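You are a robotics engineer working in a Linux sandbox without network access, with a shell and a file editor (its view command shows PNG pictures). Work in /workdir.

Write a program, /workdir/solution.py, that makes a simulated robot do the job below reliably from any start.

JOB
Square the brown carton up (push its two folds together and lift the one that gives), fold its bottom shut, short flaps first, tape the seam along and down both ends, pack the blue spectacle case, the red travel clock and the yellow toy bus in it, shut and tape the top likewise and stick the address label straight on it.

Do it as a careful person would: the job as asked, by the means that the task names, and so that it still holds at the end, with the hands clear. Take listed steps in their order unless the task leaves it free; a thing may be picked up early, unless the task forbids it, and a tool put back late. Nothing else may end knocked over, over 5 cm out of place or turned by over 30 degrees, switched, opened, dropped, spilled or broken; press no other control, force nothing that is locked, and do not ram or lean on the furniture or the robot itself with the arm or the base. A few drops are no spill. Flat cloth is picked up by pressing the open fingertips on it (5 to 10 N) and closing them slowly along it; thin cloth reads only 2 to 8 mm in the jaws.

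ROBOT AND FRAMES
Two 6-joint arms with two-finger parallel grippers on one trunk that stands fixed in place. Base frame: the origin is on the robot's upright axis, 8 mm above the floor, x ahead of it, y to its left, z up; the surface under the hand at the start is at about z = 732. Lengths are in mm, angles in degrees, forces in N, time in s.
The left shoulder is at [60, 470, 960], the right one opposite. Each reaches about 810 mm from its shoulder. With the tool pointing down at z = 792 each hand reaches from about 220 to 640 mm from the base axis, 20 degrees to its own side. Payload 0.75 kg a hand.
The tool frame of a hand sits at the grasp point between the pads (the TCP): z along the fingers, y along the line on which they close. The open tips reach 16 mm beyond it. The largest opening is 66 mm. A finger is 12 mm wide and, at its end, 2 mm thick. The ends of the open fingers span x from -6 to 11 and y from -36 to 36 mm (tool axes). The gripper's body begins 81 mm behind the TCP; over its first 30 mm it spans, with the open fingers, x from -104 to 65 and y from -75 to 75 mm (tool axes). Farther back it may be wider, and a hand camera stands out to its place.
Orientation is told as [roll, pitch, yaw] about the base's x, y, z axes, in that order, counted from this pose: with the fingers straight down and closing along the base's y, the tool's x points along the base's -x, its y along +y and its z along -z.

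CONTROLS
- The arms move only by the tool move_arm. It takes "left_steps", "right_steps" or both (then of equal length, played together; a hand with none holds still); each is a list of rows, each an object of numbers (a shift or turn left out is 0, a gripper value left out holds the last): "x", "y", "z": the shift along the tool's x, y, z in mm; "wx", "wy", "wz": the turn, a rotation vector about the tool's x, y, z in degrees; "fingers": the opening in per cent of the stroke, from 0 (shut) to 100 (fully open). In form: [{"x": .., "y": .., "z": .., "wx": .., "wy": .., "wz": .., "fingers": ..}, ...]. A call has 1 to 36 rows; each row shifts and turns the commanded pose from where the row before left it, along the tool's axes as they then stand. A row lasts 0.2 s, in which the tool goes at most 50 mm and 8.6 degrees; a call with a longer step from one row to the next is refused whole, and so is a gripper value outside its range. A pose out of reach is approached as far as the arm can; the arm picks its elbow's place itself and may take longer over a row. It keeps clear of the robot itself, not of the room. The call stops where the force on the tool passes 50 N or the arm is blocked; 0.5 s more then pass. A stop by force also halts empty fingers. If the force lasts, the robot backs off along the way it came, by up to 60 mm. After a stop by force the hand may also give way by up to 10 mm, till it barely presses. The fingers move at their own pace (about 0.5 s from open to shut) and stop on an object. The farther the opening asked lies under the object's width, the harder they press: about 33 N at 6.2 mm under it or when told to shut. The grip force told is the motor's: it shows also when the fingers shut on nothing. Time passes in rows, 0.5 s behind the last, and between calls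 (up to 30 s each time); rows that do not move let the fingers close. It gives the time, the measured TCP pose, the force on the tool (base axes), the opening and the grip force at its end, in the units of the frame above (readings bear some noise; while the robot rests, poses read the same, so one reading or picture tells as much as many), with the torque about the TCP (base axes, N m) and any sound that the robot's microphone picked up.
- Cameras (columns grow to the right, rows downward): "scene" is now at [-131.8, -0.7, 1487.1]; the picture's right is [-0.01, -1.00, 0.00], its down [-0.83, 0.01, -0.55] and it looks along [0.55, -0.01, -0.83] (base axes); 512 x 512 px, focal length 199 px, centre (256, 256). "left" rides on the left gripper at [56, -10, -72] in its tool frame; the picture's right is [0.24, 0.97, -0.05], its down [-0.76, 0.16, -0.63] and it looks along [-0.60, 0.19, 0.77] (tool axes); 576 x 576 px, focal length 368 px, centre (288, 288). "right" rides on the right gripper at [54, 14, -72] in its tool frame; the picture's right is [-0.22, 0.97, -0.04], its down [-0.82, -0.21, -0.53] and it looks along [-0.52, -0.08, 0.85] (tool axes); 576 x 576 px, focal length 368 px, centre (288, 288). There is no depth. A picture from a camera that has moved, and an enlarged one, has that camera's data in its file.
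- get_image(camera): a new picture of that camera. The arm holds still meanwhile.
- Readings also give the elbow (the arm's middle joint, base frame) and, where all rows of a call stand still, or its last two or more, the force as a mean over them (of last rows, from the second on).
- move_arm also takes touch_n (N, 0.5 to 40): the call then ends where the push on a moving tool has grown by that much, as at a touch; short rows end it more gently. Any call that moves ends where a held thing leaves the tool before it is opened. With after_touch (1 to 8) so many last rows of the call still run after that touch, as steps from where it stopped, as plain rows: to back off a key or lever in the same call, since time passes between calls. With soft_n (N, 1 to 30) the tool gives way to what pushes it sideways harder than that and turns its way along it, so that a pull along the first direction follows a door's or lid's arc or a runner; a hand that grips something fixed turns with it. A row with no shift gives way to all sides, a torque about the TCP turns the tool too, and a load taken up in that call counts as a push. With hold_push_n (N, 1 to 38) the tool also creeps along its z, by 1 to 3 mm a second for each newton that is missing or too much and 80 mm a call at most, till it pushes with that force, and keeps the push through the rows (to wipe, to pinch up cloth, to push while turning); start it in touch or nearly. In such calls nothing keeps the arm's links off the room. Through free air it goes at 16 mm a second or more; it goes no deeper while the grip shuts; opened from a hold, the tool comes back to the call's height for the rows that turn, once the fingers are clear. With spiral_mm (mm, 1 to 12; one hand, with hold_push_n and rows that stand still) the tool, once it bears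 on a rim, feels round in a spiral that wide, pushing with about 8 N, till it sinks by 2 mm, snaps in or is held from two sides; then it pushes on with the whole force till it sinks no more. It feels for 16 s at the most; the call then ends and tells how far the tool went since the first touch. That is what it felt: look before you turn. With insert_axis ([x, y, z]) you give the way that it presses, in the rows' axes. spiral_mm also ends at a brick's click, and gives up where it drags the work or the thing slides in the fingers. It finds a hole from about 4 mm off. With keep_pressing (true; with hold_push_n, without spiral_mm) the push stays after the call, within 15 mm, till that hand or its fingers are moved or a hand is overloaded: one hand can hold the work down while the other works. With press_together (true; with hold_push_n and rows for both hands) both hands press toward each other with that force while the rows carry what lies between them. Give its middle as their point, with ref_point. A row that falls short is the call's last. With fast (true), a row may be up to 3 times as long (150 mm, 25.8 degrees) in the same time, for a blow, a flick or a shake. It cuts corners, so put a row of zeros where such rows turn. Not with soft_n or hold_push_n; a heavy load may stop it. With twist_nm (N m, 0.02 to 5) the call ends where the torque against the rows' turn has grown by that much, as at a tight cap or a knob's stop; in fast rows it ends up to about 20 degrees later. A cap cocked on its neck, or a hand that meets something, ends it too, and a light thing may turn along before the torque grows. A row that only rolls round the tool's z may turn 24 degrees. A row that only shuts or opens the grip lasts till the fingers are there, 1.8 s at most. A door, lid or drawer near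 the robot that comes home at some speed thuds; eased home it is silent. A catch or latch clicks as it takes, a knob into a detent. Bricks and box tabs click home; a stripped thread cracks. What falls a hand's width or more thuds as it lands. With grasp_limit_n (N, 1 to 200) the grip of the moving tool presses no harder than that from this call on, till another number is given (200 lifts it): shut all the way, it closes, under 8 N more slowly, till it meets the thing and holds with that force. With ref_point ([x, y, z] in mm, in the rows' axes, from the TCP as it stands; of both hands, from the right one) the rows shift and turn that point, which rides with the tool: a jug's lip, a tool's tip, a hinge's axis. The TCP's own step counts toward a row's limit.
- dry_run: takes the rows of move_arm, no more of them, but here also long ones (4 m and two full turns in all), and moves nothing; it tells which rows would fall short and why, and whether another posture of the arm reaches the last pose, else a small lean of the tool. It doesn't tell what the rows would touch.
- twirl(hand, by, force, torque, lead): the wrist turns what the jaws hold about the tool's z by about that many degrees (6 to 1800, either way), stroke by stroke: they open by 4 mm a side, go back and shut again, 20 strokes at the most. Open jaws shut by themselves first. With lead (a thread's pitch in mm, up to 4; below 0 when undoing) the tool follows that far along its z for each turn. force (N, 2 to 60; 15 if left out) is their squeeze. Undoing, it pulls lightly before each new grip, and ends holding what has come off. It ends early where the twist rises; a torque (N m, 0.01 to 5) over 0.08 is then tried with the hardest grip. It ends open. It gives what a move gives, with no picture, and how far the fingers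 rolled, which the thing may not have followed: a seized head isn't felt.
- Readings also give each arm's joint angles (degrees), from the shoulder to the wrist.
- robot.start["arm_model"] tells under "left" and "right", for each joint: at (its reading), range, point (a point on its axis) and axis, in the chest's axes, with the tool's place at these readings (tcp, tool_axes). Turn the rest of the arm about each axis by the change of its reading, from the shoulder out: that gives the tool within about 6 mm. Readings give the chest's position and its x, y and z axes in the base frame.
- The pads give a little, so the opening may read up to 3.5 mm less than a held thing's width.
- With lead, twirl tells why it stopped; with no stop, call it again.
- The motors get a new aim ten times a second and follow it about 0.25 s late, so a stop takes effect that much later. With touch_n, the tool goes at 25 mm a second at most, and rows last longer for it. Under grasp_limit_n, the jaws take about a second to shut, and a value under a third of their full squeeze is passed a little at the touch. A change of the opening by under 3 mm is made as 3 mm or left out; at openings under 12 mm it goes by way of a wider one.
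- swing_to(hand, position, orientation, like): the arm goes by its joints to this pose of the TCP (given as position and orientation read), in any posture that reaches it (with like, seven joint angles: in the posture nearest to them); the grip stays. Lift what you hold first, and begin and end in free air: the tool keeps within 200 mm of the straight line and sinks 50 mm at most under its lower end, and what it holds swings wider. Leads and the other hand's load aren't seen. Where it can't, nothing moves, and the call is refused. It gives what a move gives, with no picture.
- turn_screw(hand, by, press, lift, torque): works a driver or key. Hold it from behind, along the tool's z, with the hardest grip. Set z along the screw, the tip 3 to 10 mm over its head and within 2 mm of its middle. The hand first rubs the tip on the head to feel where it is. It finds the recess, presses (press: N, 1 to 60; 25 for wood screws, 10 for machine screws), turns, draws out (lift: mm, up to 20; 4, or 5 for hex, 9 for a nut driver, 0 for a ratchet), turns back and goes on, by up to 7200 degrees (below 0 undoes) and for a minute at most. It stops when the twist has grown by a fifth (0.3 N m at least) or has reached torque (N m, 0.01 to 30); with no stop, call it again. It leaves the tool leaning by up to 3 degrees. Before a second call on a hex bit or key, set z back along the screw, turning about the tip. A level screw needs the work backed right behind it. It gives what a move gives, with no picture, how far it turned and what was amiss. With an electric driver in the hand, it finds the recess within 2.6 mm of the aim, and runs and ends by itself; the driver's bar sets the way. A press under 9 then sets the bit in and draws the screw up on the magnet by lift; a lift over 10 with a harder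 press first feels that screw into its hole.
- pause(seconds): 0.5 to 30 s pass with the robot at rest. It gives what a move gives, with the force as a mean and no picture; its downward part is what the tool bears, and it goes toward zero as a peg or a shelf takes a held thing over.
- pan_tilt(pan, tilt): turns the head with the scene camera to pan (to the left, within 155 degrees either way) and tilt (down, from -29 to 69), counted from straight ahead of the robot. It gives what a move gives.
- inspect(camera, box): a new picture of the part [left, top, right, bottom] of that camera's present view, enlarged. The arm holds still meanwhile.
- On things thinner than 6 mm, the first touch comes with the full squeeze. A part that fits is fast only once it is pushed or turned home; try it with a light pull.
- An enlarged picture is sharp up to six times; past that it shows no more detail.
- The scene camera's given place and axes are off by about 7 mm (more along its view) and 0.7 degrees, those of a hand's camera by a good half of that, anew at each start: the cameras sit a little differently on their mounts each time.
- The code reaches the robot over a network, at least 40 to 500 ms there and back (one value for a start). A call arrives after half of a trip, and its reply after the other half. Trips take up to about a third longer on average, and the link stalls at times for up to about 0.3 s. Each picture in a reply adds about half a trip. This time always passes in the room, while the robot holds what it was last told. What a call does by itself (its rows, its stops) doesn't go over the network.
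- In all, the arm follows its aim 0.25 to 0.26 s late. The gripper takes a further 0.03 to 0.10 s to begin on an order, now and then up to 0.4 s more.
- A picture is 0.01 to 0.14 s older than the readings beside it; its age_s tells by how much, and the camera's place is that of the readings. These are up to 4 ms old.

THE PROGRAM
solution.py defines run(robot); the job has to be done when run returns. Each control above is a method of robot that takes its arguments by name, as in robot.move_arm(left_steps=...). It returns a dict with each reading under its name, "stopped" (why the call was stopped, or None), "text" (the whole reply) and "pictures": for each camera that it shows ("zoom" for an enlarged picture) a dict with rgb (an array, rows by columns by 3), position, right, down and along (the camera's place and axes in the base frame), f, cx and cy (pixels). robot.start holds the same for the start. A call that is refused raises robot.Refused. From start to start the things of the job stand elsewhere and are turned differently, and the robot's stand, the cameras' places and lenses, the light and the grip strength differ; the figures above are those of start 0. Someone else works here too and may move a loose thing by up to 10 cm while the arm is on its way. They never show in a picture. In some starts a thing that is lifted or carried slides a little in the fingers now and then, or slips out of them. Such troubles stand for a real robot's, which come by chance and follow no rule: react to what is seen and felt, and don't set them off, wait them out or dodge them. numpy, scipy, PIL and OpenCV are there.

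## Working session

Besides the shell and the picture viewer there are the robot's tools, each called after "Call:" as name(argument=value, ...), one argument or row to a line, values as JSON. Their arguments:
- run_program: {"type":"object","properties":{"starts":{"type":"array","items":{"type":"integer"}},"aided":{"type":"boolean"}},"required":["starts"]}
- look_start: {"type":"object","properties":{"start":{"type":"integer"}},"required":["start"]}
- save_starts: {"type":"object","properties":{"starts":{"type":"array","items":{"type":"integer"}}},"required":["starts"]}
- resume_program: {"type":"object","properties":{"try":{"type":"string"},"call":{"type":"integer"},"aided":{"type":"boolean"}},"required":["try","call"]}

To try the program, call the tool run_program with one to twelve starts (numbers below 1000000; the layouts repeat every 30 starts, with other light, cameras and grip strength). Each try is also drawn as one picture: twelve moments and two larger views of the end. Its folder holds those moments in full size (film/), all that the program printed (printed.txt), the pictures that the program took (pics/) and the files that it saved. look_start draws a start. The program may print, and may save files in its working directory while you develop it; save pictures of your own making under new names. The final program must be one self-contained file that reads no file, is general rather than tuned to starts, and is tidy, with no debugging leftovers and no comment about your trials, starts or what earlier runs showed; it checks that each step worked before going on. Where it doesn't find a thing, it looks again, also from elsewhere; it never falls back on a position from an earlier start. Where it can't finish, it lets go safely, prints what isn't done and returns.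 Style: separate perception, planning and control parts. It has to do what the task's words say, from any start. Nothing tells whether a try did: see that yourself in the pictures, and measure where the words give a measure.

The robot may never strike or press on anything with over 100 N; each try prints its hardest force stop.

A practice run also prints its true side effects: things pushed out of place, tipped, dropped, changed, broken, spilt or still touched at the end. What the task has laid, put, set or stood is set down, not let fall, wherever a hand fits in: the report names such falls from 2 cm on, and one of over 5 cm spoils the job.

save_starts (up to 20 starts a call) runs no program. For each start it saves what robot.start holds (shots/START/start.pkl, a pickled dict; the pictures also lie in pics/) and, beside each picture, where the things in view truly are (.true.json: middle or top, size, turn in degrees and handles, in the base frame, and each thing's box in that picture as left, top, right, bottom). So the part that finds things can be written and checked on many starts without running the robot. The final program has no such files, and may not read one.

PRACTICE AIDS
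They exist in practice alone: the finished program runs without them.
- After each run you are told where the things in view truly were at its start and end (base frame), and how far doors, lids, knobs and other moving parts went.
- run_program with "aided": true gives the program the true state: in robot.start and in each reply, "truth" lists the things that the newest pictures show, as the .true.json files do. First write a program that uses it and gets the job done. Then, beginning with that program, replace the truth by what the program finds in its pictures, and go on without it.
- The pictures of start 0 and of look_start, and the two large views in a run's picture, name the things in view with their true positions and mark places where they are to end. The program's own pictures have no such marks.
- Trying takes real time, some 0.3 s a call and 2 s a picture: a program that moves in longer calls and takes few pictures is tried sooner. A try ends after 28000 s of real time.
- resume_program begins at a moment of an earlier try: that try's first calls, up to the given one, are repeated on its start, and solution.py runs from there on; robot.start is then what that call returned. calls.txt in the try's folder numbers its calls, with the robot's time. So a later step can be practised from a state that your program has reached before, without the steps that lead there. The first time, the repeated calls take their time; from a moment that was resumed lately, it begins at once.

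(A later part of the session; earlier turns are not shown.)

View /workdir/tmp/m.png

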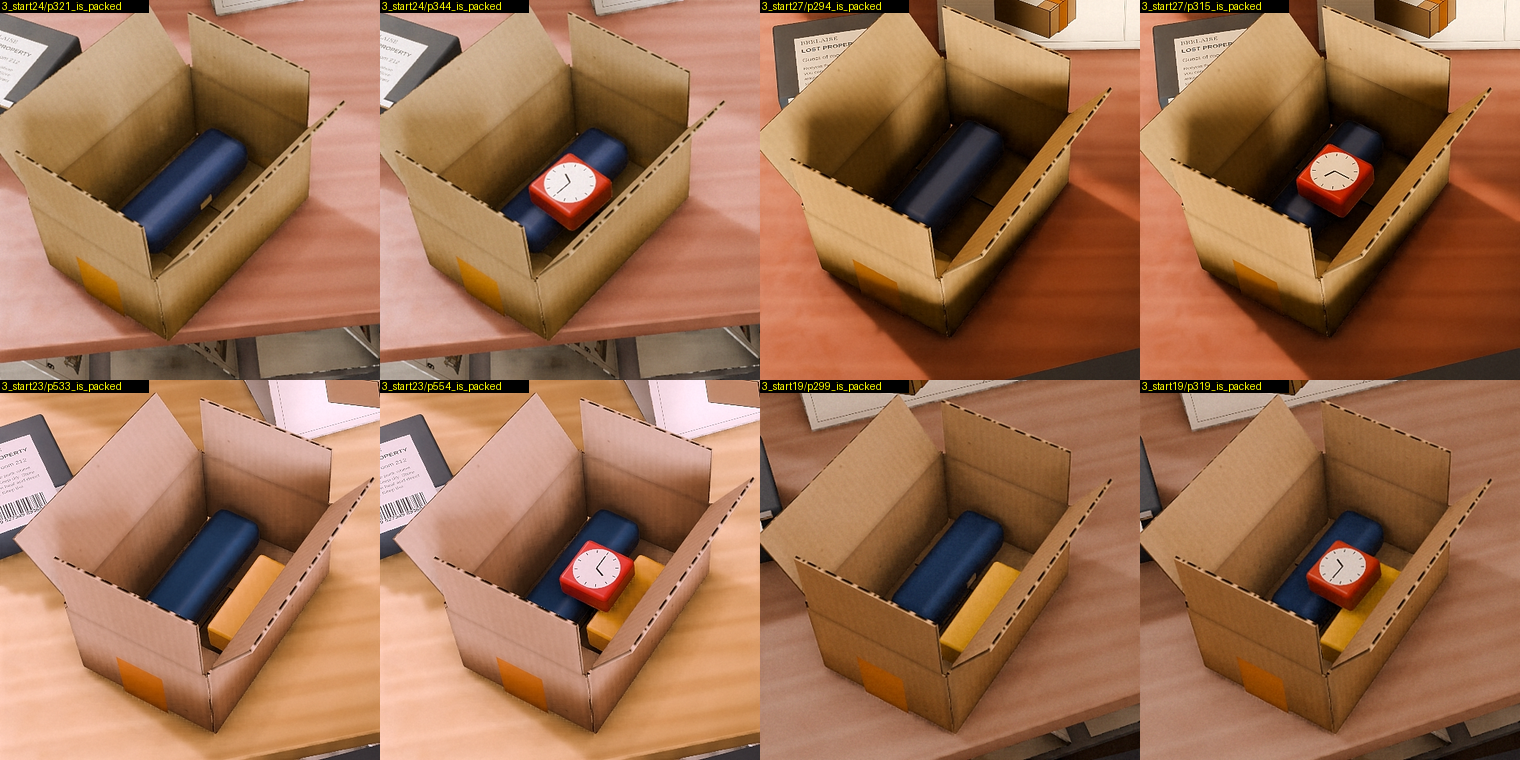

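```bash
cd /workdir/dev && cat > packed.py <<'EOF'
from cp import *
import os
for run in sorted({f.split('/')[-2] for f in glob.glob('/workdir/runs/*/p*is_packed.png')}):
    out=[]; last=None
    for f in sorted(glob.glob(f'/workdir/runs/{run}/p*is_packed.png')):
        n=int(f.split('/')[-1][1:4]); p=load_pic(f)
        try: c=load_job(run,n-1).scene.carton
        except Exception as e: continue
        T=p.d['truth']; ins=lambda k:int(k in T and (np.abs(c.base.local(T[k]['centre']))[:2]<(105,70)).all())
        st=''.join(str(ins(k)) for k in ('blue spectacle case','yellow toy bus','red travel clock'))
        if st==last: continue
        last=st
        col=Colours(p,c.middle)
        y=sample(col.yellowness,p.project(c.base.at(grid(steps(100,3),steps(66,3),(50,)))))
        level=np.log(cv2.GaussianBlur(p.rgb.astype(np.float32),(0,0),1.0)+12)[...,0]
        b=sample(level,p.project(c.base.at(grid(steps(100,3),steps(66,3),(50,)))))
        pts=p.project(np.vstack([c.hinge(k).at(grid(steps(50,10),[0],(-30,-20,-10))) for k in range(4)]))
        board=sample(col.yellowness,pts)
        r=np.percentile(board,80)
        out.append(f"{st}:{np.sort(y)[-40]-r:5.2f}/{np.sort(y)[-80]-r:5.2f} b{int((sample(col.blue,p.project(c.base.at(grid(steps(100,3),steps(66,3),(50,)))))>.3).sum())}")
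    print(run,*out)
EOF
OMP_NUM_THREADS=1 python3 packed.py
```

```text
071_start12 000: 0.10/ 0.09 b0 100: 0.05/ 0.04 b699 110: 1.32/ 1.30 b667 111: 1.19/ 1.09 b360
078_start22 000: 0.10/ 0.09 b0 100: 0.10/ 0.07 b712 110: 0.64/ 0.51 b664 111: 1.25/ 0.99 b284
078_start3 000: 0.16/ 0.14 b0 100: 0.12/ 0.10 b600 110: 0.33/ 0.18 b611 111: 0.91/ 0.87 b328
084_start0 000: 0.13/ 0.11 b0 100: 0.12/ 0.10 b774 110: 1.37/ 1.06 b745 111: 1.74/ 1.42 b476
084_start22 000: 0.09/ 0.08 b0
084_start26 000: 0.07/ 0.06 b0
084_start3 000: 0.15/ 0.13 b0 100: 0.11/ 0.10 b591 110: 0.38/ 0.16 b572 111: 0.90/ 0.86 b212
088_start0 000: 0.13/ 0.11 b0 100: 0.11/ 0.09 b839 110: 1.67/ 1.34 b805 111: 1.70/ 1.39 b549
089_start22 000: 0.09/ 0.07 b0 100: 0.10/ 0.07 b786 110: 0.82/ 0.55 b732 111: 1.39/ 1.11 b368
090_start26 000: 0.07/ 0.06 b0 100: 0.08/ 0.05 b721 110: 0.98/ 0.91 b717 111: 1.04/ 0.98 b459
091_start13 000: 0.16/ 0.13 b0 100: 0.14/ 0.11 b707 110: 1.06/ 0.94 b704 111: 1.47/ 1.27 b427
091_start14 000: 0.16/ 0.14 b0 100: 0.14/ 0.12 b745 110: 0.97/ 0.83 b711 111: 1.21/ 0.97 b348
091_start17 000: 0.12/ 0.10 b0 100: 0.16/ 0.10 b741 110: 0.44/ 0.38 b738 111: 0.84/ 0.69 b318
091_start2 000: 0.17/ 0.05 b0 100: 0.01/-0.02 b750 110: 1.58/ 1.54 b738 111: 1.26/ 0.52 b437
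091_start4 000: 0.08/ 0.07 b0 100: 0.07/ 0.06 b826 110: 0.81/ 0.68 b765 111: 1.10/ 1.03 b495
091_start7 000: 0.12/ 0.10 b0 100: 0.08/ 0.06 b698 110: 1.10/ 1.04 b638 111: 1.06/ 0.97 b270
103_start19 000: 0.06/ 0.05 b0 100: 0.06/ 0.05 b732 110: 0.77/ 0.63 b704 111: 1.27/ 1.13 b426
103_start23 000: 0.12/ 0.11 b0 100: 0.09/ 0.07 b741 110: 0.42/ 0.30 b706 111: 1.16/ 1.09 b423
103_start24 000: 0.18/ 0.16 b0 100: 0.08/ 0.06 b822 101: 0.25/ 0.20 b394
103_start27 000: 0.13/ 0.11 b0 100:-0.02/-0.05 b335 101: 0.03/-0.05 b128
103_start28 000: 0.13/ 0.11 b0 100: 0.06/ 0.04 b692 110: 1.39/ 1.35 b630 111: 1.31/ 1.18 b324
103_start9 000: 0.11/ 0.08 b0 100: 0.06/ 0.03 b749 110: 1.04/ 0.80 b734 111: 1.36/ 1.05 b452
```

```bash
cd /workdir && cat src/n_hands.py
```

```text
def persistent(step):
    """Make a step begin anew after a mishap, a few times over."""
    @functools.wraps(step)
    def attempts(worker, *arguments):
        for tries_left in range(11, -1, -1):
            try:
                return step(worker, *arguments)
            except Mishap as mishap:
                if not tries_left:
                    raise Trouble(str(mishap)) from None
                print(f'Once more, since {mishap}.')
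                worker.back_off()
    return attempts


class Worker:
    """The skills that the steps of the job share: going about safely, and looking again."""

    HEAD = (-15, 53)

    def __init__(self, robot):
        self.rig = Rig(robot)
        self.arms = self.rig.arms
        self.scene = Scene(self.rig.calibration, self.rig.view)
        self.held, self.stood_back = {}, False

    def gap_to_other(self, side, pose, width):
        arm = self.arms[side]
        room = Room(side, self.arms[OTHER[side]].boxes(), arm.width if width is None else width, arm.load)
        return room.gaps(arm.inverse(pose)).min()

    def travel(self, side, pose, width=None):
        """Take a hand through free air to a pose."""
        arm, scene = self.arms[side], self.scene
        if self.gap_to_other(side, pose, width) < 5 and not self.arms[OTHER[side]].push.any():
            self.park(OTHER[side])
        for _ in range(3):
            boxes = scene.boxes() + [scene.top()] + self.arms[OTHER[side]].boxes()
            boxes += [] if Carton in scene.taken else [scene.carton.box]
            path = Room(side, boxes, max(arm.width, width or 0), arm.load).route(arm.q, pose)
            arrived = self.rig.move(**{side: [Goal(step, width) for step in path]})
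            self.check_hold(side)
            if arrived and (not arm.sure or norm(arm.shortfall) > 5):
                self.rig.swing(side, pose)
            if arrived and arm.sure:
                return
        raise Trouble(f'the {side} hand does not get to its place')

    def travel_both(self, goals):
        for side in sorted(goals, key=lambda side: -self.gap_to_other(side, *goals[side][:2])):
            self.travel(side, *goals[side][:2])

    def shift(self, shifts, width=None, **options):
        """Move hands straight by so much from where they are meant to be."""
        return self.rig.move(**options, **{side: Goal(self.arms[side].aim.shifted(shift), width)
                                           for side, shift in shifts.items()})

    def set_down(self, side, pose, slide):
        """Lower a load till the table takes it over; it may have slid in the jaws by up to so many mm."""
        arm = self.arms[side]
        shortfall, force = np.clip(arm.shortfall[2], -3, 0), arm.force[2]
        for height in np.arange(slide, -5, -5):
            moved = self.rig.move(step=6, **{side: pose.shifted(height * UP)})
            if not moved or shortfall - arm.shortfall[2] > (3 if arm.force[2] > force + 3 else 7):
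                break

    def withdraw(self, side, height):
        self.rig.move(step=15, **{side: raised(side, self.arms[side].aim, height)})

    def back_off(self):
        """Raise the hands that are at the carton."""
        box = self.scene.carton.box
        for side, arm in reversed(self.arms.items()):
            lowest = arm.pose.at(arm.load.contact)
            if box.distance(lowest) < 25:
                self.rig.move(step=10, **{side: Goal()})
                self.withdraw(side, box.corners()[:, 2].max() + 40 - lowest[2])

    def park(self, *sides):
        for side in sides:
            if self.arms[side].pose.gap(PARKED[side])[0] > 20:
                self.travel(side, PARKED[side])

    def from_elsewhere(self, look, free_hands=()):
        """Repeat a look till it finds something: with the hands out of the way, then with the head turned."""
        found = look()
        self.stood_back = not found
        if not found:
            self.park(*free_hands)
            found = look()
        if not found:
            for pan in (14, -14):
                self.rig.turn_head(self.HEAD[0] + pan, self.HEAD[1])
                found = found or look()
            self.rig.turn_head(*self.HEAD)
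        return found

    def peek_for(self, side, kind):
        """Look for a thing with a hand's camera: where it was, and along the robot's own front."""
        scene = self.scene
        spots = [thing.middle for thing in scene.lying([kind])]
        for spot in spots + [vec(210, SIDES[side] * y, scene.table) for y in (350, 150, -50)]:
            plan = plan_peek(scene, side, spot)
            if plan:
                self.travel(side, plan.option[0], WIDEST)
                if scene.find_in(self.rig.hand_view(side), kind, spot, 160):
                    return scene.things[kind]
        raise Trouble(f'the {kind.name} is nowhere to be seen')

    def find(self, kind):
        side = 'right' if kind is GUN else 'left'
        self.park(side)
        thing = self.from_elsewhere(lambda: self.scene.look_for(kind), SIDES)
        return thing or self.peek_for(side, kind)

    def find_carton(self, guess, free_hands=SIDES, **latitude):
        self.scene.carton = guess
        carton = self.from_elsewhere(lambda: self.scene.look_at_carton(guess, **latitude), free_hands)
        if not carton:
            raise Trouble('the carton is not to be seen in the shape that it should have')
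        return carton

    def check_unmoved(self, seen, planned):
        """Make sure that the last look left both a thing and the hands where they were expected."""
        moved, turned = seen.gap(planned)
        if moved > 10 or turned > 8 or self.stood_back:
            raise Mishap('a thing is not where it was')

    def survey(self):
        if not self.from_elsewhere(lambda: self.scene.survey() is None):
            raise Trouble(f'the {self.scene.survey() or "table"} is nowhere to be seen')
        for kind in ITEMS:
            if kind not in self.scene.things:
                self.peek_for('left', kind)

    def drag(self, ways):
        """Slide something over the table under the shut fingers. Their push is kept even, or they would wedge."""
        def advance(share):
            moved = self.rig.move(**{side: Goal(way[1].toward(way[-2], share).shifted(rises[side] * UP), None, pushes[side])
                                     for side, way in ways.items()})
            for side, arm in arms.items():
                excess = arm.force[2] - DRAG_PUSH
                more = vec(*0.25 * (arm.shortfall - offsets[side])[:2], 0.3 * excess)
                pushes[side] = np.clip(pushes[side] + more, -12, 12)
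                rises[side] = np.clip(rises[side] + 0.1 * excess, -12, 12)
            return moved

        self.travel_both({side: Goal(way[0], 0) for side, way in ways.items()})
        self.rig.move(step=8, **{side: way[1] for side, way in ways.items()})
        arms, pushes, rises = {side: self.arms[side] for side in ways}, dict.fromkeys(ways, -4 * UP), dict.fromkeys(ways, 0.0)
        offsets = {side: arm.shortfall for side, arm in arms.items()}
        for _ in range(10):
            if not advance(0) or all(abs(arm.force[2] - DRAG_PUSH) < 3.5 for arm in arms.values()):
                break
        count = int(max(way[1].gap(way[-2])[0] for way in ways.values()) / 10) + 2
        for share in np.minimum(np.arange(1, count + 3) / count, 1):
            if not advance(share):
                break
        self.rig.move(step=10, **{side: [arm.pose.shifted(3 * UP), arm.pose.shifted(28 * UP)] for side, arm in arms.items()})

    def grasp(self, side, what, load, width):
        """Shut the jaws on a thing of about some width."""
        self.rig.grip(**{side: 0})
        self.held[side] = what, width
        self.scene.taken.add(what)
        self.check_hold(side)
        self.arms[side].load = load

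    def check_hold(self, side):
        if side in self.held:
            arm, (what, width) = self.arms[side], self.held[side]
            if not 0.7 * width - 1.5 < arm.width < 1.15 * width + 2:
                self.scene.suppose_under(what, arm.pose.at(arm.load.centre))
                self.release(side, WIDEST)
                raise Mishap(f'the {side} hand has missed or lost what it was to hold')

    def release(self, side, width):
        self.arms[side].load = NO_LOAD
        self.scene.taken.discard(self.held.pop(side)[0])
        self.rig.move(rest=1, **{side: Goal()})
        self.rig.grip(**{side: width})

    def straddle(self, side, kind, pose, width):
        """Bring the open fingers down on either side of a thing."""
        self.travel(side, from_above(pose)[0], width)
        if self.scene.is_gone(kind):
            raise Mishap(f'the {kind.name} is not where it was')
        if not self.rig.move(step=8, touch_n=15, **{side: pose}) or self.arms[side].shortfall[2] < -6:
            self.withdraw(side, 80)
            raise Mishap(f'a finger came down on the {kind.name}')

    def pick_up(self, thing, grasp):
        """Take an item in the left hand."""
        self.scene.things[thing.kind] = thing
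        pose = thing.pose @ grasp
        self.straddle('left', thing.kind, pose, WIDEST)
        self.grasp('left', thing.kind, Load.held_by(pose, [thing.box], ITEM_WEIGHT), thing.size[1])
        self.shift({'left': 50 * UP}, step=12)
        self.check_hold('left')

    def put_down(self, thing, place, grasp):
        self.travel('left', (place @ grasp).shifted(30 * UP))
        self.set_down('left', place @ grasp, 9)
        self.release('left', WIDEST)
        self.scene.things[thing.kind] = thing._replace(pose=place)
        self.withdraw('left', 60)
        self.find(thing.kind)

    def pull_nearer(self, thing):
        """Slide an item to where it can be picked up, or put aside another one that hinders this."""
        scene, plan = self.scene, plan_pull(self.scene, thing)
        if plan:
            moved, way = plan.option
            self.drag({'left': way})
            scene.things[thing.kind] = moved
            return
        for other in scene.lying(ITEMS):
            if plan_pull(scene.imagined(without=other.kind), thing) and plan_aside(scene, other):
                return self.put_aside(other.kind)
        raise Trouble(f'the {thing.kind.name} is out of reach')

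    @persistent
    def put_aside(self, kind, site=None):
        """Bring an item to a free place on the left, within easy reach also once the carton is at a site."""
        thing = self.find(kind)
        plan = site and plan_aside(self.scene, thing, while_packing(self.scene, site)) or plan_aside(self.scene, thing)
        if not plan:
            self.pull_nearer(thing)
            raise Mishap(f'the {kind.name} had to be pulled nearer')
        grasp, place = plan.option
        self.pick_up(thing, grasp)
        self.put_down(thing, place, grasp)

    def clear_site(self, options, slacks):
        """Choose among some places for the carton, and put aside the items that are in the way there."""
        for _ in range(5):
            place, in_the_way = choose_place(self.scene, options, slacks).needed
            in_the_way += hemmed_in(self.scene, place)
            log('site', f0([*place.base.p[:2], place.base.yaw]), *[k.name.split()[1] for k in in_the_way])
            if not in_the_way:
                return place
            self.put_aside(in_the_way[0], place)
        return best_of(options, least(functools.partial(slacks, boxes=self.scene.boxes()))).needed

    def show_fingers(self):
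        """Show the fingertips to the head's camera in several postures."""
        seen = dict.fromkeys(SIDES, 0)
        for pair in SHOWN:
            poses = {side: tip_pose(place[:3], tool_axes(*place[3:])) for side, place in zip(SIDES, pair)}
            poses = {side: pose for side, pose in poses.items()
                     if Room(side, self.scene.boxes()).gaps(self.arms[side].inverse(pose)).min() > 25}
            if len(poses) < 2 or min(seen.values()) >= 5:
                continue
            self.travel_both({side: Goal(pose, WIDEST) for side, pose in poses.items()})
            left, right = (arm.tip for arm in self.arms.values())
            picture = self.rig.raw_view((left + right) / 2, norm(left - right) / 2 + 100)
            for side, arm in self.arms.items():
                seen[side] += self.rig.calibration.see_fingers(picture, side, arm.q_read, arm.width)
        if min(seen.values()) < 2:
            raise Trouble('the fingertips are not to be seen')
        self.rig.calibration.solve()

    def touch_table(self, side, near):
        arm, plan = self.arms[side], plan_touch(self.scene, side, near)
        if not plan:
            return
        pose, first = plan.option[0], 8 if self.rig.calibration.touches else 28
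        self.travel(side, pose.shifted(75 * UP), 0)
        if self.rig.move(step=5, touch_n=15, **{side: pose.shifted(first * UP)}):
            for height in range(first - 4, -60, -4):
                before = arm.tip[2]
                self.rig.move(**{side: pose.shifted(height * UP)})
                if before - arm.tip[2] < 1.5 and arm.shortfall[2] < -3.5:
                    self.rig.calibration.touch(side, arm.q_read)
                    break
        self.rig.move(**{side: pose.shifted(75 * UP)})

    def get_ready(self):
        """Find the things, and bring camera, arms and table into one frame."""
        for side in SIDES:
            self.rig.swing(side, PARKED[side])
        self.rig.turn_head(*self.HEAD)
        self.survey()
        self.show_fingers()
        for side, places in (('right', ((380, -40), (330, -480))), ('left', ((330, 260), (340, 0)))):
            for near in places:
                self.touch_table(side, near)
            self.park(side)
        if not self.rig.calibration.touches:
            raise Trouble('the table is not to be felt')
        self.survey()
```

```bash
cd /workdir && cat > tmp/e.py <<'EOF'
import sys; sys.path.insert(0,'/workdir/dev')
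from sub import *
between('g_', "    def is_packed(self, kind):", "    def look_at_label", '''    def is_packed(self, kind):
        """Whether an item was last over the open carton, and its colour shows inside."""
        carton = self.carton
        if carton.box.distance(self.things[kind].middle) > 30:
            return False
        picture = self.view(carton.middle, 180)
        colours = Colours(picture, carton.middle)
        inside = picture.project(carton.base.at(grid(steps(100, 3), steps(66, 3), (50,))))
        walls = picture.project(np.vstack([carton.hinge(k).at(grid(steps(50, 10), [0], (-30, -20, -10))) for k in range(4)]))
        board = np.percentile(sample(colours.yellowness, walls), 80)
        shown = {CASE: sample(colours.blue, inside) > 0.3, CLOCK: sample(colours.red, inside) > 0.9,
                 BUS: sample(colours.yellowness, inside) > board + 0.27}
        log('packed', [int(v.sum()) for v in shown.values()])
        return shown[kind].sum() > 35

''')
sub('r_', """        if self.scene.is_packed(kind):
""", """        self.park(*SIDES)
        if scene.is_packed(kind):
""")
sub('r_', """        self.look_over(planned)
        if not scene.is_packed(kind):
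""", """        scene.suppose_under(kind, tool.p)
        self.look_over(planned)
        if not scene.is_packed(kind) and scene.look_for(kind):
""")
EOF
python3 tmp/e.py; cat dev/stubs.py; bash dev/s.sh 103_start20 tape_bottom | head -75 | cut -c1-170
```

```text
job.check_hold=lambda *a:True
sc.look_at_gun=lambda g:g
sc.seam_is_taped=lambda:True
sc.look_at_label=lambda g:Thing(LABEL,g,np.ones(3),1)
def _mk():
    done=set(); rel=job.release
    def release(side,w):
        if side=='left' and sc.carton.box.distance(job.arms['left'].tip)<0: done.add(job.held[side][0])
        rel(side,w)
    job.release=release; sc.is_packed=lambda k:k in done
_mk()
sc.is_gone=lambda k:False
lib.shows_tape=lambda *a:True
job.rig.hand_view=lambda s:None
sc.look_at_label=lambda g:g
Track.GIVE=0
## 103_start20
== tape_bottom done #202 t=481
#203 t=481 view  [391,-179,868] -35 90
  carton q=0.36 len=1272 [393,-177,869] yaw -34.4 corner 89.5 [90,90,90,90]
site [486,-163,136]
#206 t=504 view [391,-179,868] -35 90
  carton q=0.37 len=1033 [394,-177,869] yaw -34.4 corner 89.5 [90,90,90,90]
#207 squeeze L [350,-12,855] sf[1,0,0] F[0,-1,1] w0 R [561,-157,853] sf[2,-1,2] F[-1,0,0] w0
#208 squeeze L [363,-22,855] sf[2,0,0] F[0,2,1] w0 R [550,-149,857] sf[-1,1,-2] F[5,1,-2] w0
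#209 squeeze L [365,-24,855] sf[0,2,0] F[-9,8,1] w0 R [550,-149,858] sf[-1,1,-4] F[9,-5,-1] w0
#210 squeeze L [366,-22,923] sf[-1,1,-3] F[-7,6,-2] w0 R [550,-148,922] sf[-1,0,-2] F[7,-4,-2] w0
#211 squeeze L [339,-5,921] sf[-1,0,-1] F[-5,2,0] w0 R [498,-162,923] sf[-1,1,-3] F[8,-5,0] w0
#212 squeeze L [337,-6,873] sf[0,1,0] F[-6,5,0] w0 R [498,-161,874] sf[0,1,-2] F[5,-5,0] w0
#213 squeeze L [337,-7,868] sf[0,1,-1] F[-5,4,0] w0 R [498,-161,869] sf[-1,1,-2] F[5,-6,0] w0
#214 squeeze L [337,-7,864] sf[0,2,-2] F[-5,5,1] w0 R [499,-161,864] sf[-1,0,-2] F[7,-5,0] w0
#215 squeeze L [337,-7,858] sf[0,1,-1] F[-6,6,2] w0 R [498,-161,861] sf[-1,0,-4] F[6,-6,1] w0
#216 squeeze L [337,-7,853] sf[0,1,-1] F[-6,6,0] w0 R [499,-160,859] sf[-2,-1,-7] F[6,-7,3] w0
#217 squeeze L [337,-7,849] sf[0,2,-1] F[-6,6,1] w0 R [499,-161,853] sf[-1,0,-6] F[5,-5,3] w0
#218 squeeze L [336,-7,850] sf[2,2,1] F[-1,-1,-1] w0 R [498,-161,852] sf[0,0,-2] F[3,-1,-2] w0
#219 squeeze L [325,6,907] sf[0,1,0] F[-1,1,-3] w0 R [510,-173,911] sf[0,0,-3] F[0,1,-1] w0
#222 t=536 view  [412,-91,749] -44 0
  carton q=0.24 len=2820 [412,-89,750] yaw 136.1 corner 89.9 [-25,1,-1,0]
site [425,-90,-44]
#225 t=560 view [412,-91,749] -44 0
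  carton q=0.20 len=2134 [412,-90,750] yaw 136.1 corner 89.9 [-25,1,-1,0]
#226 squeeze L [340,24,817] sf[1,0,1] F[0,0,0] w0 R [527,-154,820] sf[0,-2,-2] F[1,0,1] w0
#227 squeeze L [353,13,816] sf[1,-1,1] F[-1,3,1] w0 R [516,-143,822] sf[-1,0,-4] F[5,1,-2] w0
#228 squeeze L [353,9,818] sf[0,2,0] F[-9,9,1] w0 R [517,-144,822] sf[-2,0,-5] F[8,-7,-1] w0
#229 squeeze L [354,9,876] sf[0,3,-3] F[-6,7,-2] w0 R [516,-145,878] sf[-2,2,-5] F[5,-6,-2] w0
#230 squeeze L [345,-15,875] sf[0,3,-2] F[-7,8,0] w0 R [508,-168,878] sf[-2,1,-5] F[11,-5,-1] w0
#231 squeeze L [344,-15,845] sf[1,3,0] F[-4,3,2] w0 R [505,-170,846] sf[0,3,-1] F[4,-5,1] w0
#232 squeeze L [344,-15,841] sf[1,3,-1] F[-5,4,1] w0 R [506,-170,841] sf[0,3,-1] F[4,-4,1] w0
#233 squeeze L [344,-15,836] sf[1,3,-1] F[-4,5,1] w0 R [506,-170,837] sf[0,3,-1] F[4,-5,1] w0
#234 squeeze L [344,-15,831] sf[1,3,-1] F[-4,4,1] w0 R [506,-170,832] sf[0,3,-2] F[4,-4,1] w0
#235 squeeze L [343,-14,825] sf[2,2,0] F[-4,5,2] w0 R [505,-169,827] sf[0,2,-2] F[4,-5,2] w0
#236 squeeze L [343,-13,819] sf[2,2,1] F[-5,6,1] w0 R [505,-169,821] sf[1,2,-1] F[2,-5,0] w0
#237 squeeze L [343,-13,823] sf[2,2,0] F[0,-1,-1] w0 R [506,-169,827] sf[0,2,-4] F[2,-1,0] w0
#238 squeeze L [331,1,880] sf[1,0,0] F[0,0,-2] w0 R [519,-181,885] sf[-1,1,-5] F[0,0,-1] w0
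#241 t=593 view  [413,-105,749] -44 0
  carton q=0.24 len=2886 [413,-103,750] yaw 136.4 corner 90.1 [-25,1,-1,0]
site [425,-90,-44]
#244 t=616 view [413,-105,749] -44 0
  carton q=0.20 len=2104 [413,-103,750] yaw 136.4 corner 90.1 [-25,1,-1,0]
#245 squeeze L [341,11,818] sf[1,-1,0] F[0,2,2] w0 R [527,-167,819] sf[3,-2,-1] F[-2,0,1] w0
#246 squeeze L [353,-1,816] sf[2,-1,1] F[0,2,0] w0 R [518,-155,821] sf[-1,-1,-4] F[4,1,-2] w0
#247 squeeze L [355,-4,817] sf[0,2,0] F[-8,10,1] w0 R [518,-157,823] sf[-2,0,-5] F[10,-5,-1] w0
#248 squeeze L [357,-5,876] sf[-2,3,-3] F[-6,6,-2] w0 R [520,-160,878] sf[-3,3,-5] F[6,-5,-2] w0
#249 squeeze L [345,-16,876] sf[0,4,-3] F[-7,10,1] w0 R [507,-170,877] sf[-1,3,-4] F[10,-5,-1] w0
#250 squeeze L [345,-14,847] sf[1,2,-2] F[-4,4,2] w0 R [506,-170,847] sf[0,3,-2] F[4,-5,1] w0
#251 squeeze L [345,-14,842] sf[1,2,-2] F[-4,3,0] w0 R [507,-169,843] sf[-1,2,-2] F[4,-5,0] w0
#252 squeeze L [345,-14,837] sf[0,2,-2] F[-4,4,1] w0 R [506,-169,838] sf[-1,2,-3] F[4,-4,2] w0
#253 squeeze L [344,-14,830] sf[1,2,0] F[-5,4,1] w0 R [506,-169,834] sf[0,2,-4] F[6,-5,1] w0
#254 squeeze L [344,-14,826] sf[1,2,0] F[-5,5,0] w0 R [505,-169,827] sf[1,2,-2] F[4,-6,0] w0
#255 squeeze L [344,-13,820] sf[1,1,0] F[-4,5,1] w0 R [505,-169,822] sf[1,2,-2] F[2,-5,1] w0
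#256 squeeze L [342,-14,823] sf[3,2,0] F[-1,-1,-2] w0 R [506,-168,827] sf[0,1,-4] F[2,0,-2] w0
#257 squeeze L [332,0,880] sf[1,1,0] F[0,2,0] w0 R [518,-180,885] sf[1,1,-5] F[0,-1,-2] w0
#260 t=649 view  [409,-109,749] -44 0
  carton q=0.22 len=2957 [409,-107,750] yaw 136 corner 89.8 [-25,1,-2,-23]
site [425,-90,-44]
#263 t=673 view [409,-109,749] -44 0
  carton q=0.18 len=2155 [409,-107,750] yaw 136 corner 89.8 [-25,1,-2,-23]
#264 squeeze L [339,6,817] sf[-1,0,1] F[0,1,1] w0 R [524,-172,820] sf[1,-2,-2] F[-1,0,1] w0
#265 squeeze L [351,-6,815] sf[0,0,3] F[-2,2,2] w0 R [512,-162,821] sf[-1,0,-3] F[4,-1,-1] w0
#266 squeeze L [352,-9,816] sf[-1,3,1] F[-8,8,1] w0 R [514,-164,822] sf[-2,2,-5] F[9,-7,-1] w0
#267 squeeze L [353,-9,875] sf[-2,3,-2] F[-6,6,-2] w0 R [514,-165,876] sf[-2,4,-3] F[6,-6,-2] w0
#268 squeeze L [349,-13,873] sf[-4,2,0] F[-8,9,1] w0 R [509,-170,877] sf[-3,3,-4] F[10,-4,-1] w0
#269 squeeze L [347,-14,847] sf[-2,3,-2] F[-5,4,2] w0 R [508,-170,846] sf[-2,3,-1] F[7,-6,0] w0
#270 squeeze L [347,-14,841] sf[-2,2,-1] F[-6,4,1] w0 R [507,-171,840] sf[-1,4,1] F[6,-6,0] w0
#271 squeeze L [347,-13,835] sf[-2,1,0] F[-4,4,1] w0 R [506,-171,836] sf[-1,3,-1] F[5,-6,2] w0
#272 squeeze L [347,-13,831] sf[-2,1,0] F[-6,5,1] w0 R [506,-171,830] sf[-1,4,0] F[5,-6,0] w0
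#273 squeeze L [347,-13,825] sf[-2,1,0] F[-4,4,2] w0 R [506,-171,826] sf[0,3,-1] F[4,-5,1] w0
#274 squeeze L [347,-12,820] sf[-2,0,0] F[-4,6,1] w0 R [506,-170,821] sf[0,3,-1] F[3,-5,1] w0
#275 squeeze L [345,-13,823] sf[0,2,0] F[1,-3,-2] w0 R [507,-170,827] sf[-1,2,-4] F[3,0,-1] w0
#276 squeeze L [333,-1,879] sf[0,2,1] F[0,0,-1] w0 R [518,-181,883] sf[0,1,-3] F[0,0,0] w0
#279 t=706 view  [409,-111,749] -45 0
```

```bash
cd /workdir && ls runs/103_start20/film runs/103_start29/film; bash dev/s.sh 103_start29 tape_bottom | head -24 | cut -c1-150; bash dev/s.sh 103_start1 tape_bottom | cut -c1-150 | head -70; grep -n "SQUEEZE\b.*=\|SHUT_TIP =\|CARTON_WEIGHT.*=" src/*.py
```

```text
runs/103_start20/film:
00_0s.png
01_51s.png
02_127s.png
03_219s.png
04_341s.png
05_665s.png
06_842s.png
07_1161s.png
08_1442s.png
09_1782s.png
10_2446s.png
11_2654s.png

runs/103_start29/film:
00_0s.png
01_43s.png
02_88s.png
03_134s.png
04_196s.png
05_316s.png
06_449s.png
07_695s.png
08_829s.png
09_976s.png
10_1214s.png
11_1373s.png
## 103_start29
== tape_bottom done #252 t=658
#254 t=665 view  [333,-152,869] -38 90
  carton q=0.30 len=1290 [334,-151,867] yaw -37.9 corner 86.2 [90,90,90,90]
site [319,-17,-44]
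#257 t=685 view [333,-152,869] -38 90
  carton q=0.31 len=858 [334,-151,867] yaw -38.1 corner 86.2 [90,90,90,90]
#258 squeeze L [253,-51,852] sf[3,1,0] F[0,0,0] w0 R [460,-208,854] sf[0,-1,-1] F[1,0,1] w0
#259 squeeze L [270,-60,851] sf[-1,0,1] F[-1,3,1] w0 R [448,-198,854] sf[-2,0,-2] F[3,2,-2] w0
#260 squeeze L [270,-62,851] sf[0,2,2] F[-8,8,0] w0 R [448,-198,856] sf[-2,0,-4] F[9,-5,-1] w0
#261 squeeze L [271,-63,919] sf[-2,2,-1] F[-6,4,-2] w0 R [447,-199,921] sf[-1,2,-3] F[7,-4,-2] w0
#262 squeeze L [306,-18,919] sf[-1,2,-1] F[-4,1,0] w0 R [466,-172,920] sf[-1,1,-2] F[3,-5,0] w0
#263 squeeze L [311,-26,911] sf[-6,11,-40] F[-12,14,25] w0 R [480,-169,909] sf[-14,-2,-39] F[5,-11,25] w0
#264 squeeze L [307,-19,886] sf[-2,3,-12] F[0,0,1] w0 R [471,-171,888] sf[-5,0,-14] F[0,-1,0] w0
#265 squeeze L [294,-3,902] sf[-2,-1,3] F[1,0,0] w0 R [479,-185,908] sf[-1,1,-3] F[0,0,-1] w0
#268 t=716 view  [365,-115,869] -39 90
  carton q=0.35 len=1344 [367,-116,867] yaw -39.5 corner 86.5 [90,90,90,90]
PRINT Once more,since the carton has not come round.
#269 t=716 view  [365,-115,869] -39 90
  carton q=0.35 len=1300 [367,-116,867] yaw -39.3 corner 86.7 [90,90,90,90]
site [319,-17,-44]
#272 t=745 view [365,-115,869] -39 90
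  carton q=0.33 len=797 [366,-116,867] yaw -39.5 corner 86.7 [90,90,90,90]
#273 squeeze L [288,-14,852] sf[2,2,0] F[0,0,0] w0 R [492,-175,854] sf[0,-1,-2] F[1,0,1] w0
## 103_start1
== tape_bottom done #254 t=586
#256 t=592 view [335,-207,860] -44 90
  carton q=0.35 len=1148 [329,-204,858] yaw -43.3 corner 88.5 [90,90,90,90]
site [311,-51,-49]
#260 t=614 view [335,-207,860] -44 90
  carton q=0.35 len=816 [328,-203,858] yaw -43.1 corner 88.5 [90,90,90,90]
#261 squeeze L [258,-93,846] sf[1,1,-2] F[0,0,1] w0 R [446,-269,845] sf[1,-2,-1] F[0,0,1] w0
#262 squeeze L [271,-104,844] sf[1,-1,0] F[-1,5,0] w0 R [435,-258,845] sf[-1,0,-1] F[3,-1,-1] w0
#263 squeeze L [270,-104,843] sf[1,-1,1] F[-8,10,0] w0 R [434,-258,846] sf[0,0,-2] F[8,-7,-2] w0
#264 squeeze L [271,-106,912] sf[0,1,-2] F[-8,8,-1] w0 R [435,-260,909] sf[-1,2,0] F[8,-7,-2] w0
#265 squeeze L [310,-49,918] sf[-11,-1,-9] F[1,-3,-1] w0 R [432,-202,914] sf[13,-17,-4] F[1,0,-1] w0
PRINT Once more,since the hands have missed or lost the carton.
#266 back_off R [442,-214,912] sf[3,-5,-3] F[0,0,-1] w0
#267 withdraw R [441,-215,950] sf[4,-4,-2] F[0,0,-1] w0
#268 back_off L [304,-47,913] sf[-5,-3,-3] F[0,-2,0] w0
#269 withdraw L [304,-47,945] sf[-5,-3,-2] F[0,0,-1] w0
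#272 t=640 view  [395,-131,884] -43 180
  carton q=0.31 len=2592 [388,-130,739] yaw -42.4 corner 90 [0,0,0,0]
site [350,-110,-44]
#276 t=667 view [395,-131,884] -43 180
  carton q=0.32 len=2436 [388,-130,739] yaw -42.4 corner 90 [0,0,0,0]
#277 squeeze L [267,-69,806] sf[4,2,1] F[-1,1,1] w0 R [460,-240,809] sf[2,-1,-3] F[-3,-1,1] w0
#278 squeeze L [282,-78,806] sf[2,0,1] F[0,1,2] w0 R [450,-228,811] sf[-1,-1,-4] F[5,0,-1] w0
#279 squeeze L [284,-80,807] sf[0,1,0] F[-9,9,0] w0 R [450,-228,811] sf[-1,0,-4] F[8,-7,0] w0
#280 squeeze L [283,-81,916] sf[1,2,-2] F[-8,8,-2] w0 R [449,-229,915] sf[0,0,-1] F[7,-6,-2] w0
#281 squeeze L [269,-35,917] sf[1,2,-3] F[-4,3,-2] w0 R [431,-188,916] sf[0,0,-2] F[8,-5,0] w0
#282 squeeze L [264,-38,841] sf[6,5,-6] F[-10,12,5] w0 R [431,-186,838] sf[0,-1,-3] F[7,-7,2] w0
#283 squeeze L [266,-35,838] sf[4,3,-1] F[-1,1,0] w0 R [432,-186,840] sf[-1,-1,-3] F[3,0,-2] w0
#284 squeeze L [254,-22,869] sf[3,2,0] F[1,-2,-2] w0 R [443,-198,873] sf[1,-1,-3] F[0,0,-1] w0
#287 t=700 view  [334,-135,884] -49 180
  carton q=0.32 len=2585 [327,-135,739] yaw -48 corner 90 [-2,0,0,0]
site [350,-110,-44]
#291 t=728 view [334,-135,884] -49 180
  carton q=0.33 len=2259 [327,-135,739] yaw -48 corner 90 [-2,0,0,0]
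#292 squeeze L [215,-60,809] sf[2,0,-3] F[0,2,1] w0 R [392,-251,810] sf[-1,-1,-3] F[0,1,1] w0
#293 squeeze L [228,-73,809] sf[1,-1,-2] F[-1,3,2] w0 R [381,-239,809] sf[-2,0,-2] F[2,0,-1] w0
#294 squeeze L [229,-74,810] sf[0,1,-3] F[-8,10,2] w0 R [381,-237,810] sf[-2,-1,-3] F[9,-7,-1] w0
#295 squeeze L [229,-75,961] sf[-1,2,-7] F[-6,8,-1] w0 R [378,-240,954] sf[0,2,0] F[7,-8,-2] w0
#296 squeeze L [267,-34,960] sf[3,1,-6] F[-5,2,-1] w0 R [429,-188,955] sf[2,0,0] F[2,-6,-1] w0
#297 squeeze L [264,-38,845] sf[6,5,-11] F[-10,13,8] w0 R [431,-187,836] sf[-1,0,-1] F[6,-6,1] w0
#298 squeeze L [263,-41,845] sf[7,8,-16] F[-12,15,10] w0 R [432,-188,830] sf[-1,1,-1] F[5,-7,1] w0
#299 squeeze L [258,-45,844] sf[12,13,-20] F[-13,14,13] w0 R [432,-188,826] sf[-1,1,-1] F[6,-6,1] w0
#300 squeeze L [261,-44,833] sf[10,11,-13] F[-9,8,7] w0 R [432,-187,820] sf[-1,0,0] F[6,-6,2] w0
#301 squeeze L [261,-45,832] sf[9,12,-18] F[-11,11,10] w0 R [432,-188,816] sf[-1,0,-1] F[5,-9,3] w0
#302 squeeze L [259,-46,829] sf[11,13,-20] F[-11,11,8] w0 R [432,-188,811] sf[-1,1,-1] F[4,-7,2] w0
#303 squeeze L [268,-36,818] sf[2,3,-6] F[0,-1,-1] w0 R [433,-188,813] sf[-2,1,-1] F[2,-2,-1] w0
#304 squeeze L [255,-20,871] sf[2,0,-2] F[1,-1,-2] w0 R [444,-198,871] sf[0,-1,-2] F[0,1,-2] w0
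#307 t=770 view  [398,-72,877] -45 135
#308 t=770 view  [398,-72,877] -45 135
  carton q=0.12 len=2183 NONE
#309 t=770 view  [398,-72,877] -45 135
#310 t=770 view  [398,-72,877] -45 135
  carton q=0.35 len=1339 NONE
#314 t=847 view  [398,-72,877] -45 135
#315 t=847 view  [398,-72,877] -45 135
  carton q=0.14 len=2402 NONE
#319 t=886 view  [398,-72,877] -45 135
#320 t=886 view  [398,-72,877] -45 135
  carton q=0.37 len=1458 NONE
<run_path>.Trouble: the carton is not to be seen in the shape that it should have

PRINT FAILED turn_over #323 Trouble('the carton is not to be seen in the shape that it should have')
src/j_plan_flaps.py:158:GUN_WEIGHT, CARTON_WEIGHT, ITEM_WEIGHT = 4.7, 1.0, 0.8
src/j_plan_flaps.py:286:SQUEEZE = 8.0
src/j_plan_flaps.py:287:SHUT_TIP = np.vstack([finger_hull(0, side, 0) for side in (-1, 1)])
src/q_job.py:52:        self.squeeze(between[:1], SQUEEZE, step=5)
src/q_job.py:53:        self.squeeze(between[1:], SQUEEZE, step=10)
src/q_job.py:55:            self.squeeze([last.raised(height)], SQUEEZE, step=4)
```

View /workdir/runs/103_start20/film.png

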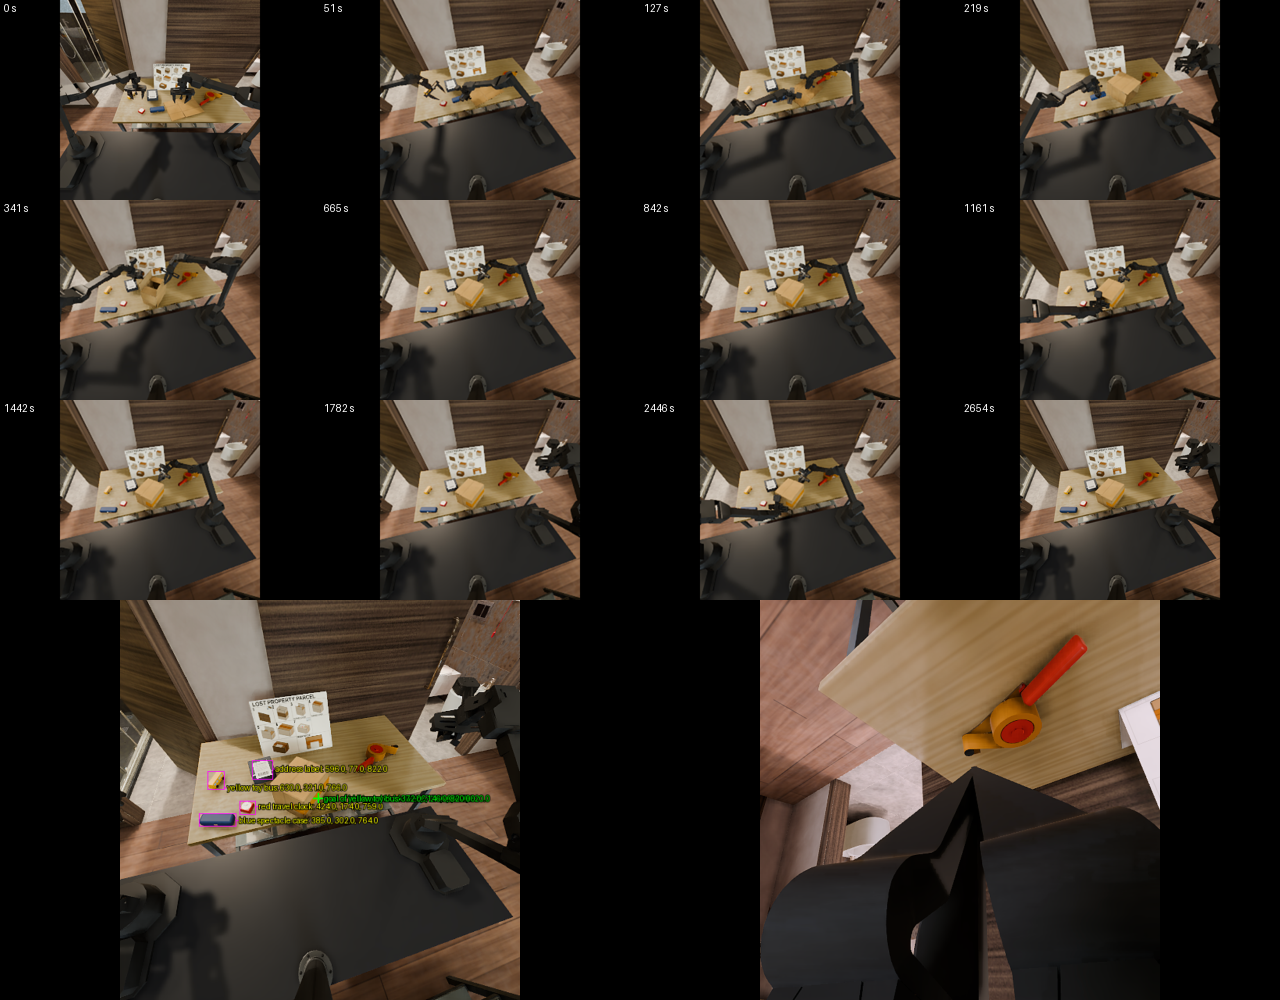

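```bash
cd /workdir; sed -n '/^SQUEEZE/,$p' tmp/src_091/j_plan_flaps.py; sed -n '/def squeeze/,/def tow/p;/def turn_over/,$p' tmp/src_091/q_job.py
```

```text
SQUEEZE, SQUEEZE_WIDTH = 9.0, 44.0
SQUEEZE_LEANS, SQUEEZE_ROLLS = (50, 44, 58, 38, 70, 32), (270, 90)


class Squeeze(namedtuple('Squeeze', 'frame roll lean')):
    """The carton held by its end walls: the open left fingers roll it, the shut right ones are its pivot.

    The frame is level and midway between the hands. With one finger above the other, the left hand can
    lean from above. Its upper finger then bears alone, and the carton hangs upright from it."""

    def goal(self, side, force=0.0, off=0.0):
        sign = SIDES[side]
        axes, width = (tool_axes(0, self.lean, self.roll), SQUEEZE_WIDTH) if side == 'left' else (tool_axes(138, 67, 55), 0)
        spot = -sign * (END + 5 * abs(axes[0, 0]) + 1 + off) * EX + width / 2 * (UP - rot_y(90 - self.lean) @ UP)
        push = force * (sign * self.frame.R[:, 0] + 0.07 * UP)
        return Goal(tip_pose(self.frame.at(spot), self.frame.R @ axes), width, push)

    def raised(self, height):
        return self._replace(frame=self.frame.shifted(height * UP))

    def toward(self, other):
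        """Holds in between, up to another one."""
        distance, angle = self.frame.gap(other.frame)
        shares = np.linspace(0, 1, int(max(distance / 60, angle / 12, abs(other.roll - self.roll) / 12)) + 2)[1:]
        return [Squeeze(self.frame.toward(other.frame, share), *((1 - share) * vec(*self[1:]) + share * vec(*other[1:])))
                for share in shares]


def plan_squeeze(carton, boxes, rolls=SQUEEZE_ROLLS):
    """How the hands take hold of the standing carton, or let go of it."""
    def slacks(hold):
        for side in SIDES:
            yield Room(side, boxes, hold.goal(side).width).slack([hold.goal(side), hold.goal(side, off=18),
                                                                  hold.raised(50).goal(side, off=18)])

    frame = carton.tube @ upright(0, 0, 10 if carton.under else -10, carton.corner - 90)
    return best_of((Squeeze(frame, roll, lean) for lean in SQUEEZE_LEANS for roll in rolls), least(slacks))


def plan_carrying(carton, site, boxes):
    """The holds through which the hands take the carton to a site, and turn it over if it is to stand on its other end."""
    def way(ends, x, y, height, yaw):
        (first, last), level = ends, site.base.p[2] + height
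        lifted = [hold.raised(level - hold.frame.p[2])._replace(lean=80 if over else hold.lean) for hold in ends]
        middle = [Squeeze(upright(x, y, level, yaw), hold.roll, 90) for hold in ends if over]
        keys = [first, first.raised(20), lifted[0], *middle, lifted[1], last.raised(20)]
        return [first] + [hold for a, b in zip(keys, keys[1:]) for hold in a.toward(b)] + [last]

    def slacks(holds):
        for side, room in rooms.items():
            yield room.slack([hold.goal(side) for hold in holds])
        points = holds[-1].frame.local(site.outline())
        for hold in holds[1:-1]:
            gap = rooms['left'].blocks.gaps(hold.frame.at(points @ rot_x(hold.roll - holds[-1].roll).T)).min()
            yield gap / 20 + (norm((hold.frame.p - holds[0].frame.p)[:2]) < 1)

    over = carton.under != site.under
    rooms = {'left': Room('left', boxes, SQUEEZE_WIDTH), 'right': Room('right', boxes, 0)}
    pairs = [(plan_squeeze(carton, boxes, [roll]), plan_squeeze(site, boxes, [360 - roll if over else roll]))
             for roll in SQUEEZE_ROLLS]
    pairs.sort(key=lambda pair: -min(plan.slack for plan in pair))
    ends = [(first.option, last.option) for first, last in pairs if first and last]
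    if not ends:
        return Choice(None, 0.0)
    if over:
        options = around(ends, (380, 340), (-110, -60, -160), (250, 280), (-30, -15))
    else:
        options = around(ends, [0], [0], (ends[0][0].frame.p[2] + 20 - site.base.p[2], 130, 190), [0])
    return best_of((way(*values) for values in options), least(slacks))


    def squeeze(self, holds, force=0.0, step=14, off=0.0):
        goals = {side: [hold.goal(side, force, off) for hold in holds] for side in SIDES}
        if not self.rig.move(step=step, turn=5, **goals):
            raise Mishap('the hands were stopped at the carton')

    def carry(self, site):
        """Take the standing carton between both hands and set it down on a site."""
        carton = self.scene.carton
        first, *between, last = plan_carrying(carton, site, self.scene.boxes()).needed
        self.travel_both({side: first.raised(50).goal(side, off=18) for side in SIDES})
        self.check_unmoved(self.find_carton(carton, shear=0).base, carton.base)
        for force, off, step in ((0, 18, 14), (0, 0, 6), (SQUEEZE, 0, 5)):
            self.squeeze([first], force, step, off)
        self.squeeze(between[:1], SQUEEZE, step=5)
        self.squeeze(between[1:], SQUEEZE)
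        for height in range(15, -12, -5):
            self.squeeze([last.raised(height)], SQUEEZE, step=6)
            if max(arm.shortfall[2] for arm in self.arms.values()) < -3:
                break
        self.scene.carton = site
        self.squeeze([last.raised(height + 3)], step=6)
        self.squeeze([last, last.raised(50)], off=18)
        self.look_over(site, bend=15, shapes=site.tumbled() if carton.under != site.under else ())

    def tow(self, site):
    def turn_over(self):
        carton = self.look_over(self.scene.carton, shapes=self.scene.carton.tumbled())
        if not carton.under:
            turned = carton._replace(corner=180 - carton.corner, flaps=np.zeros(4), under=90.0)
            self.bring_to_site([turned._replace(base=base) for base in sites(self.scene.table)], filling_slacks)
        if not self.scene.carton.under:
            raise Mishap('the carton has not come round')
        if self.scene.carton.lying:
            self.stand_up()
```

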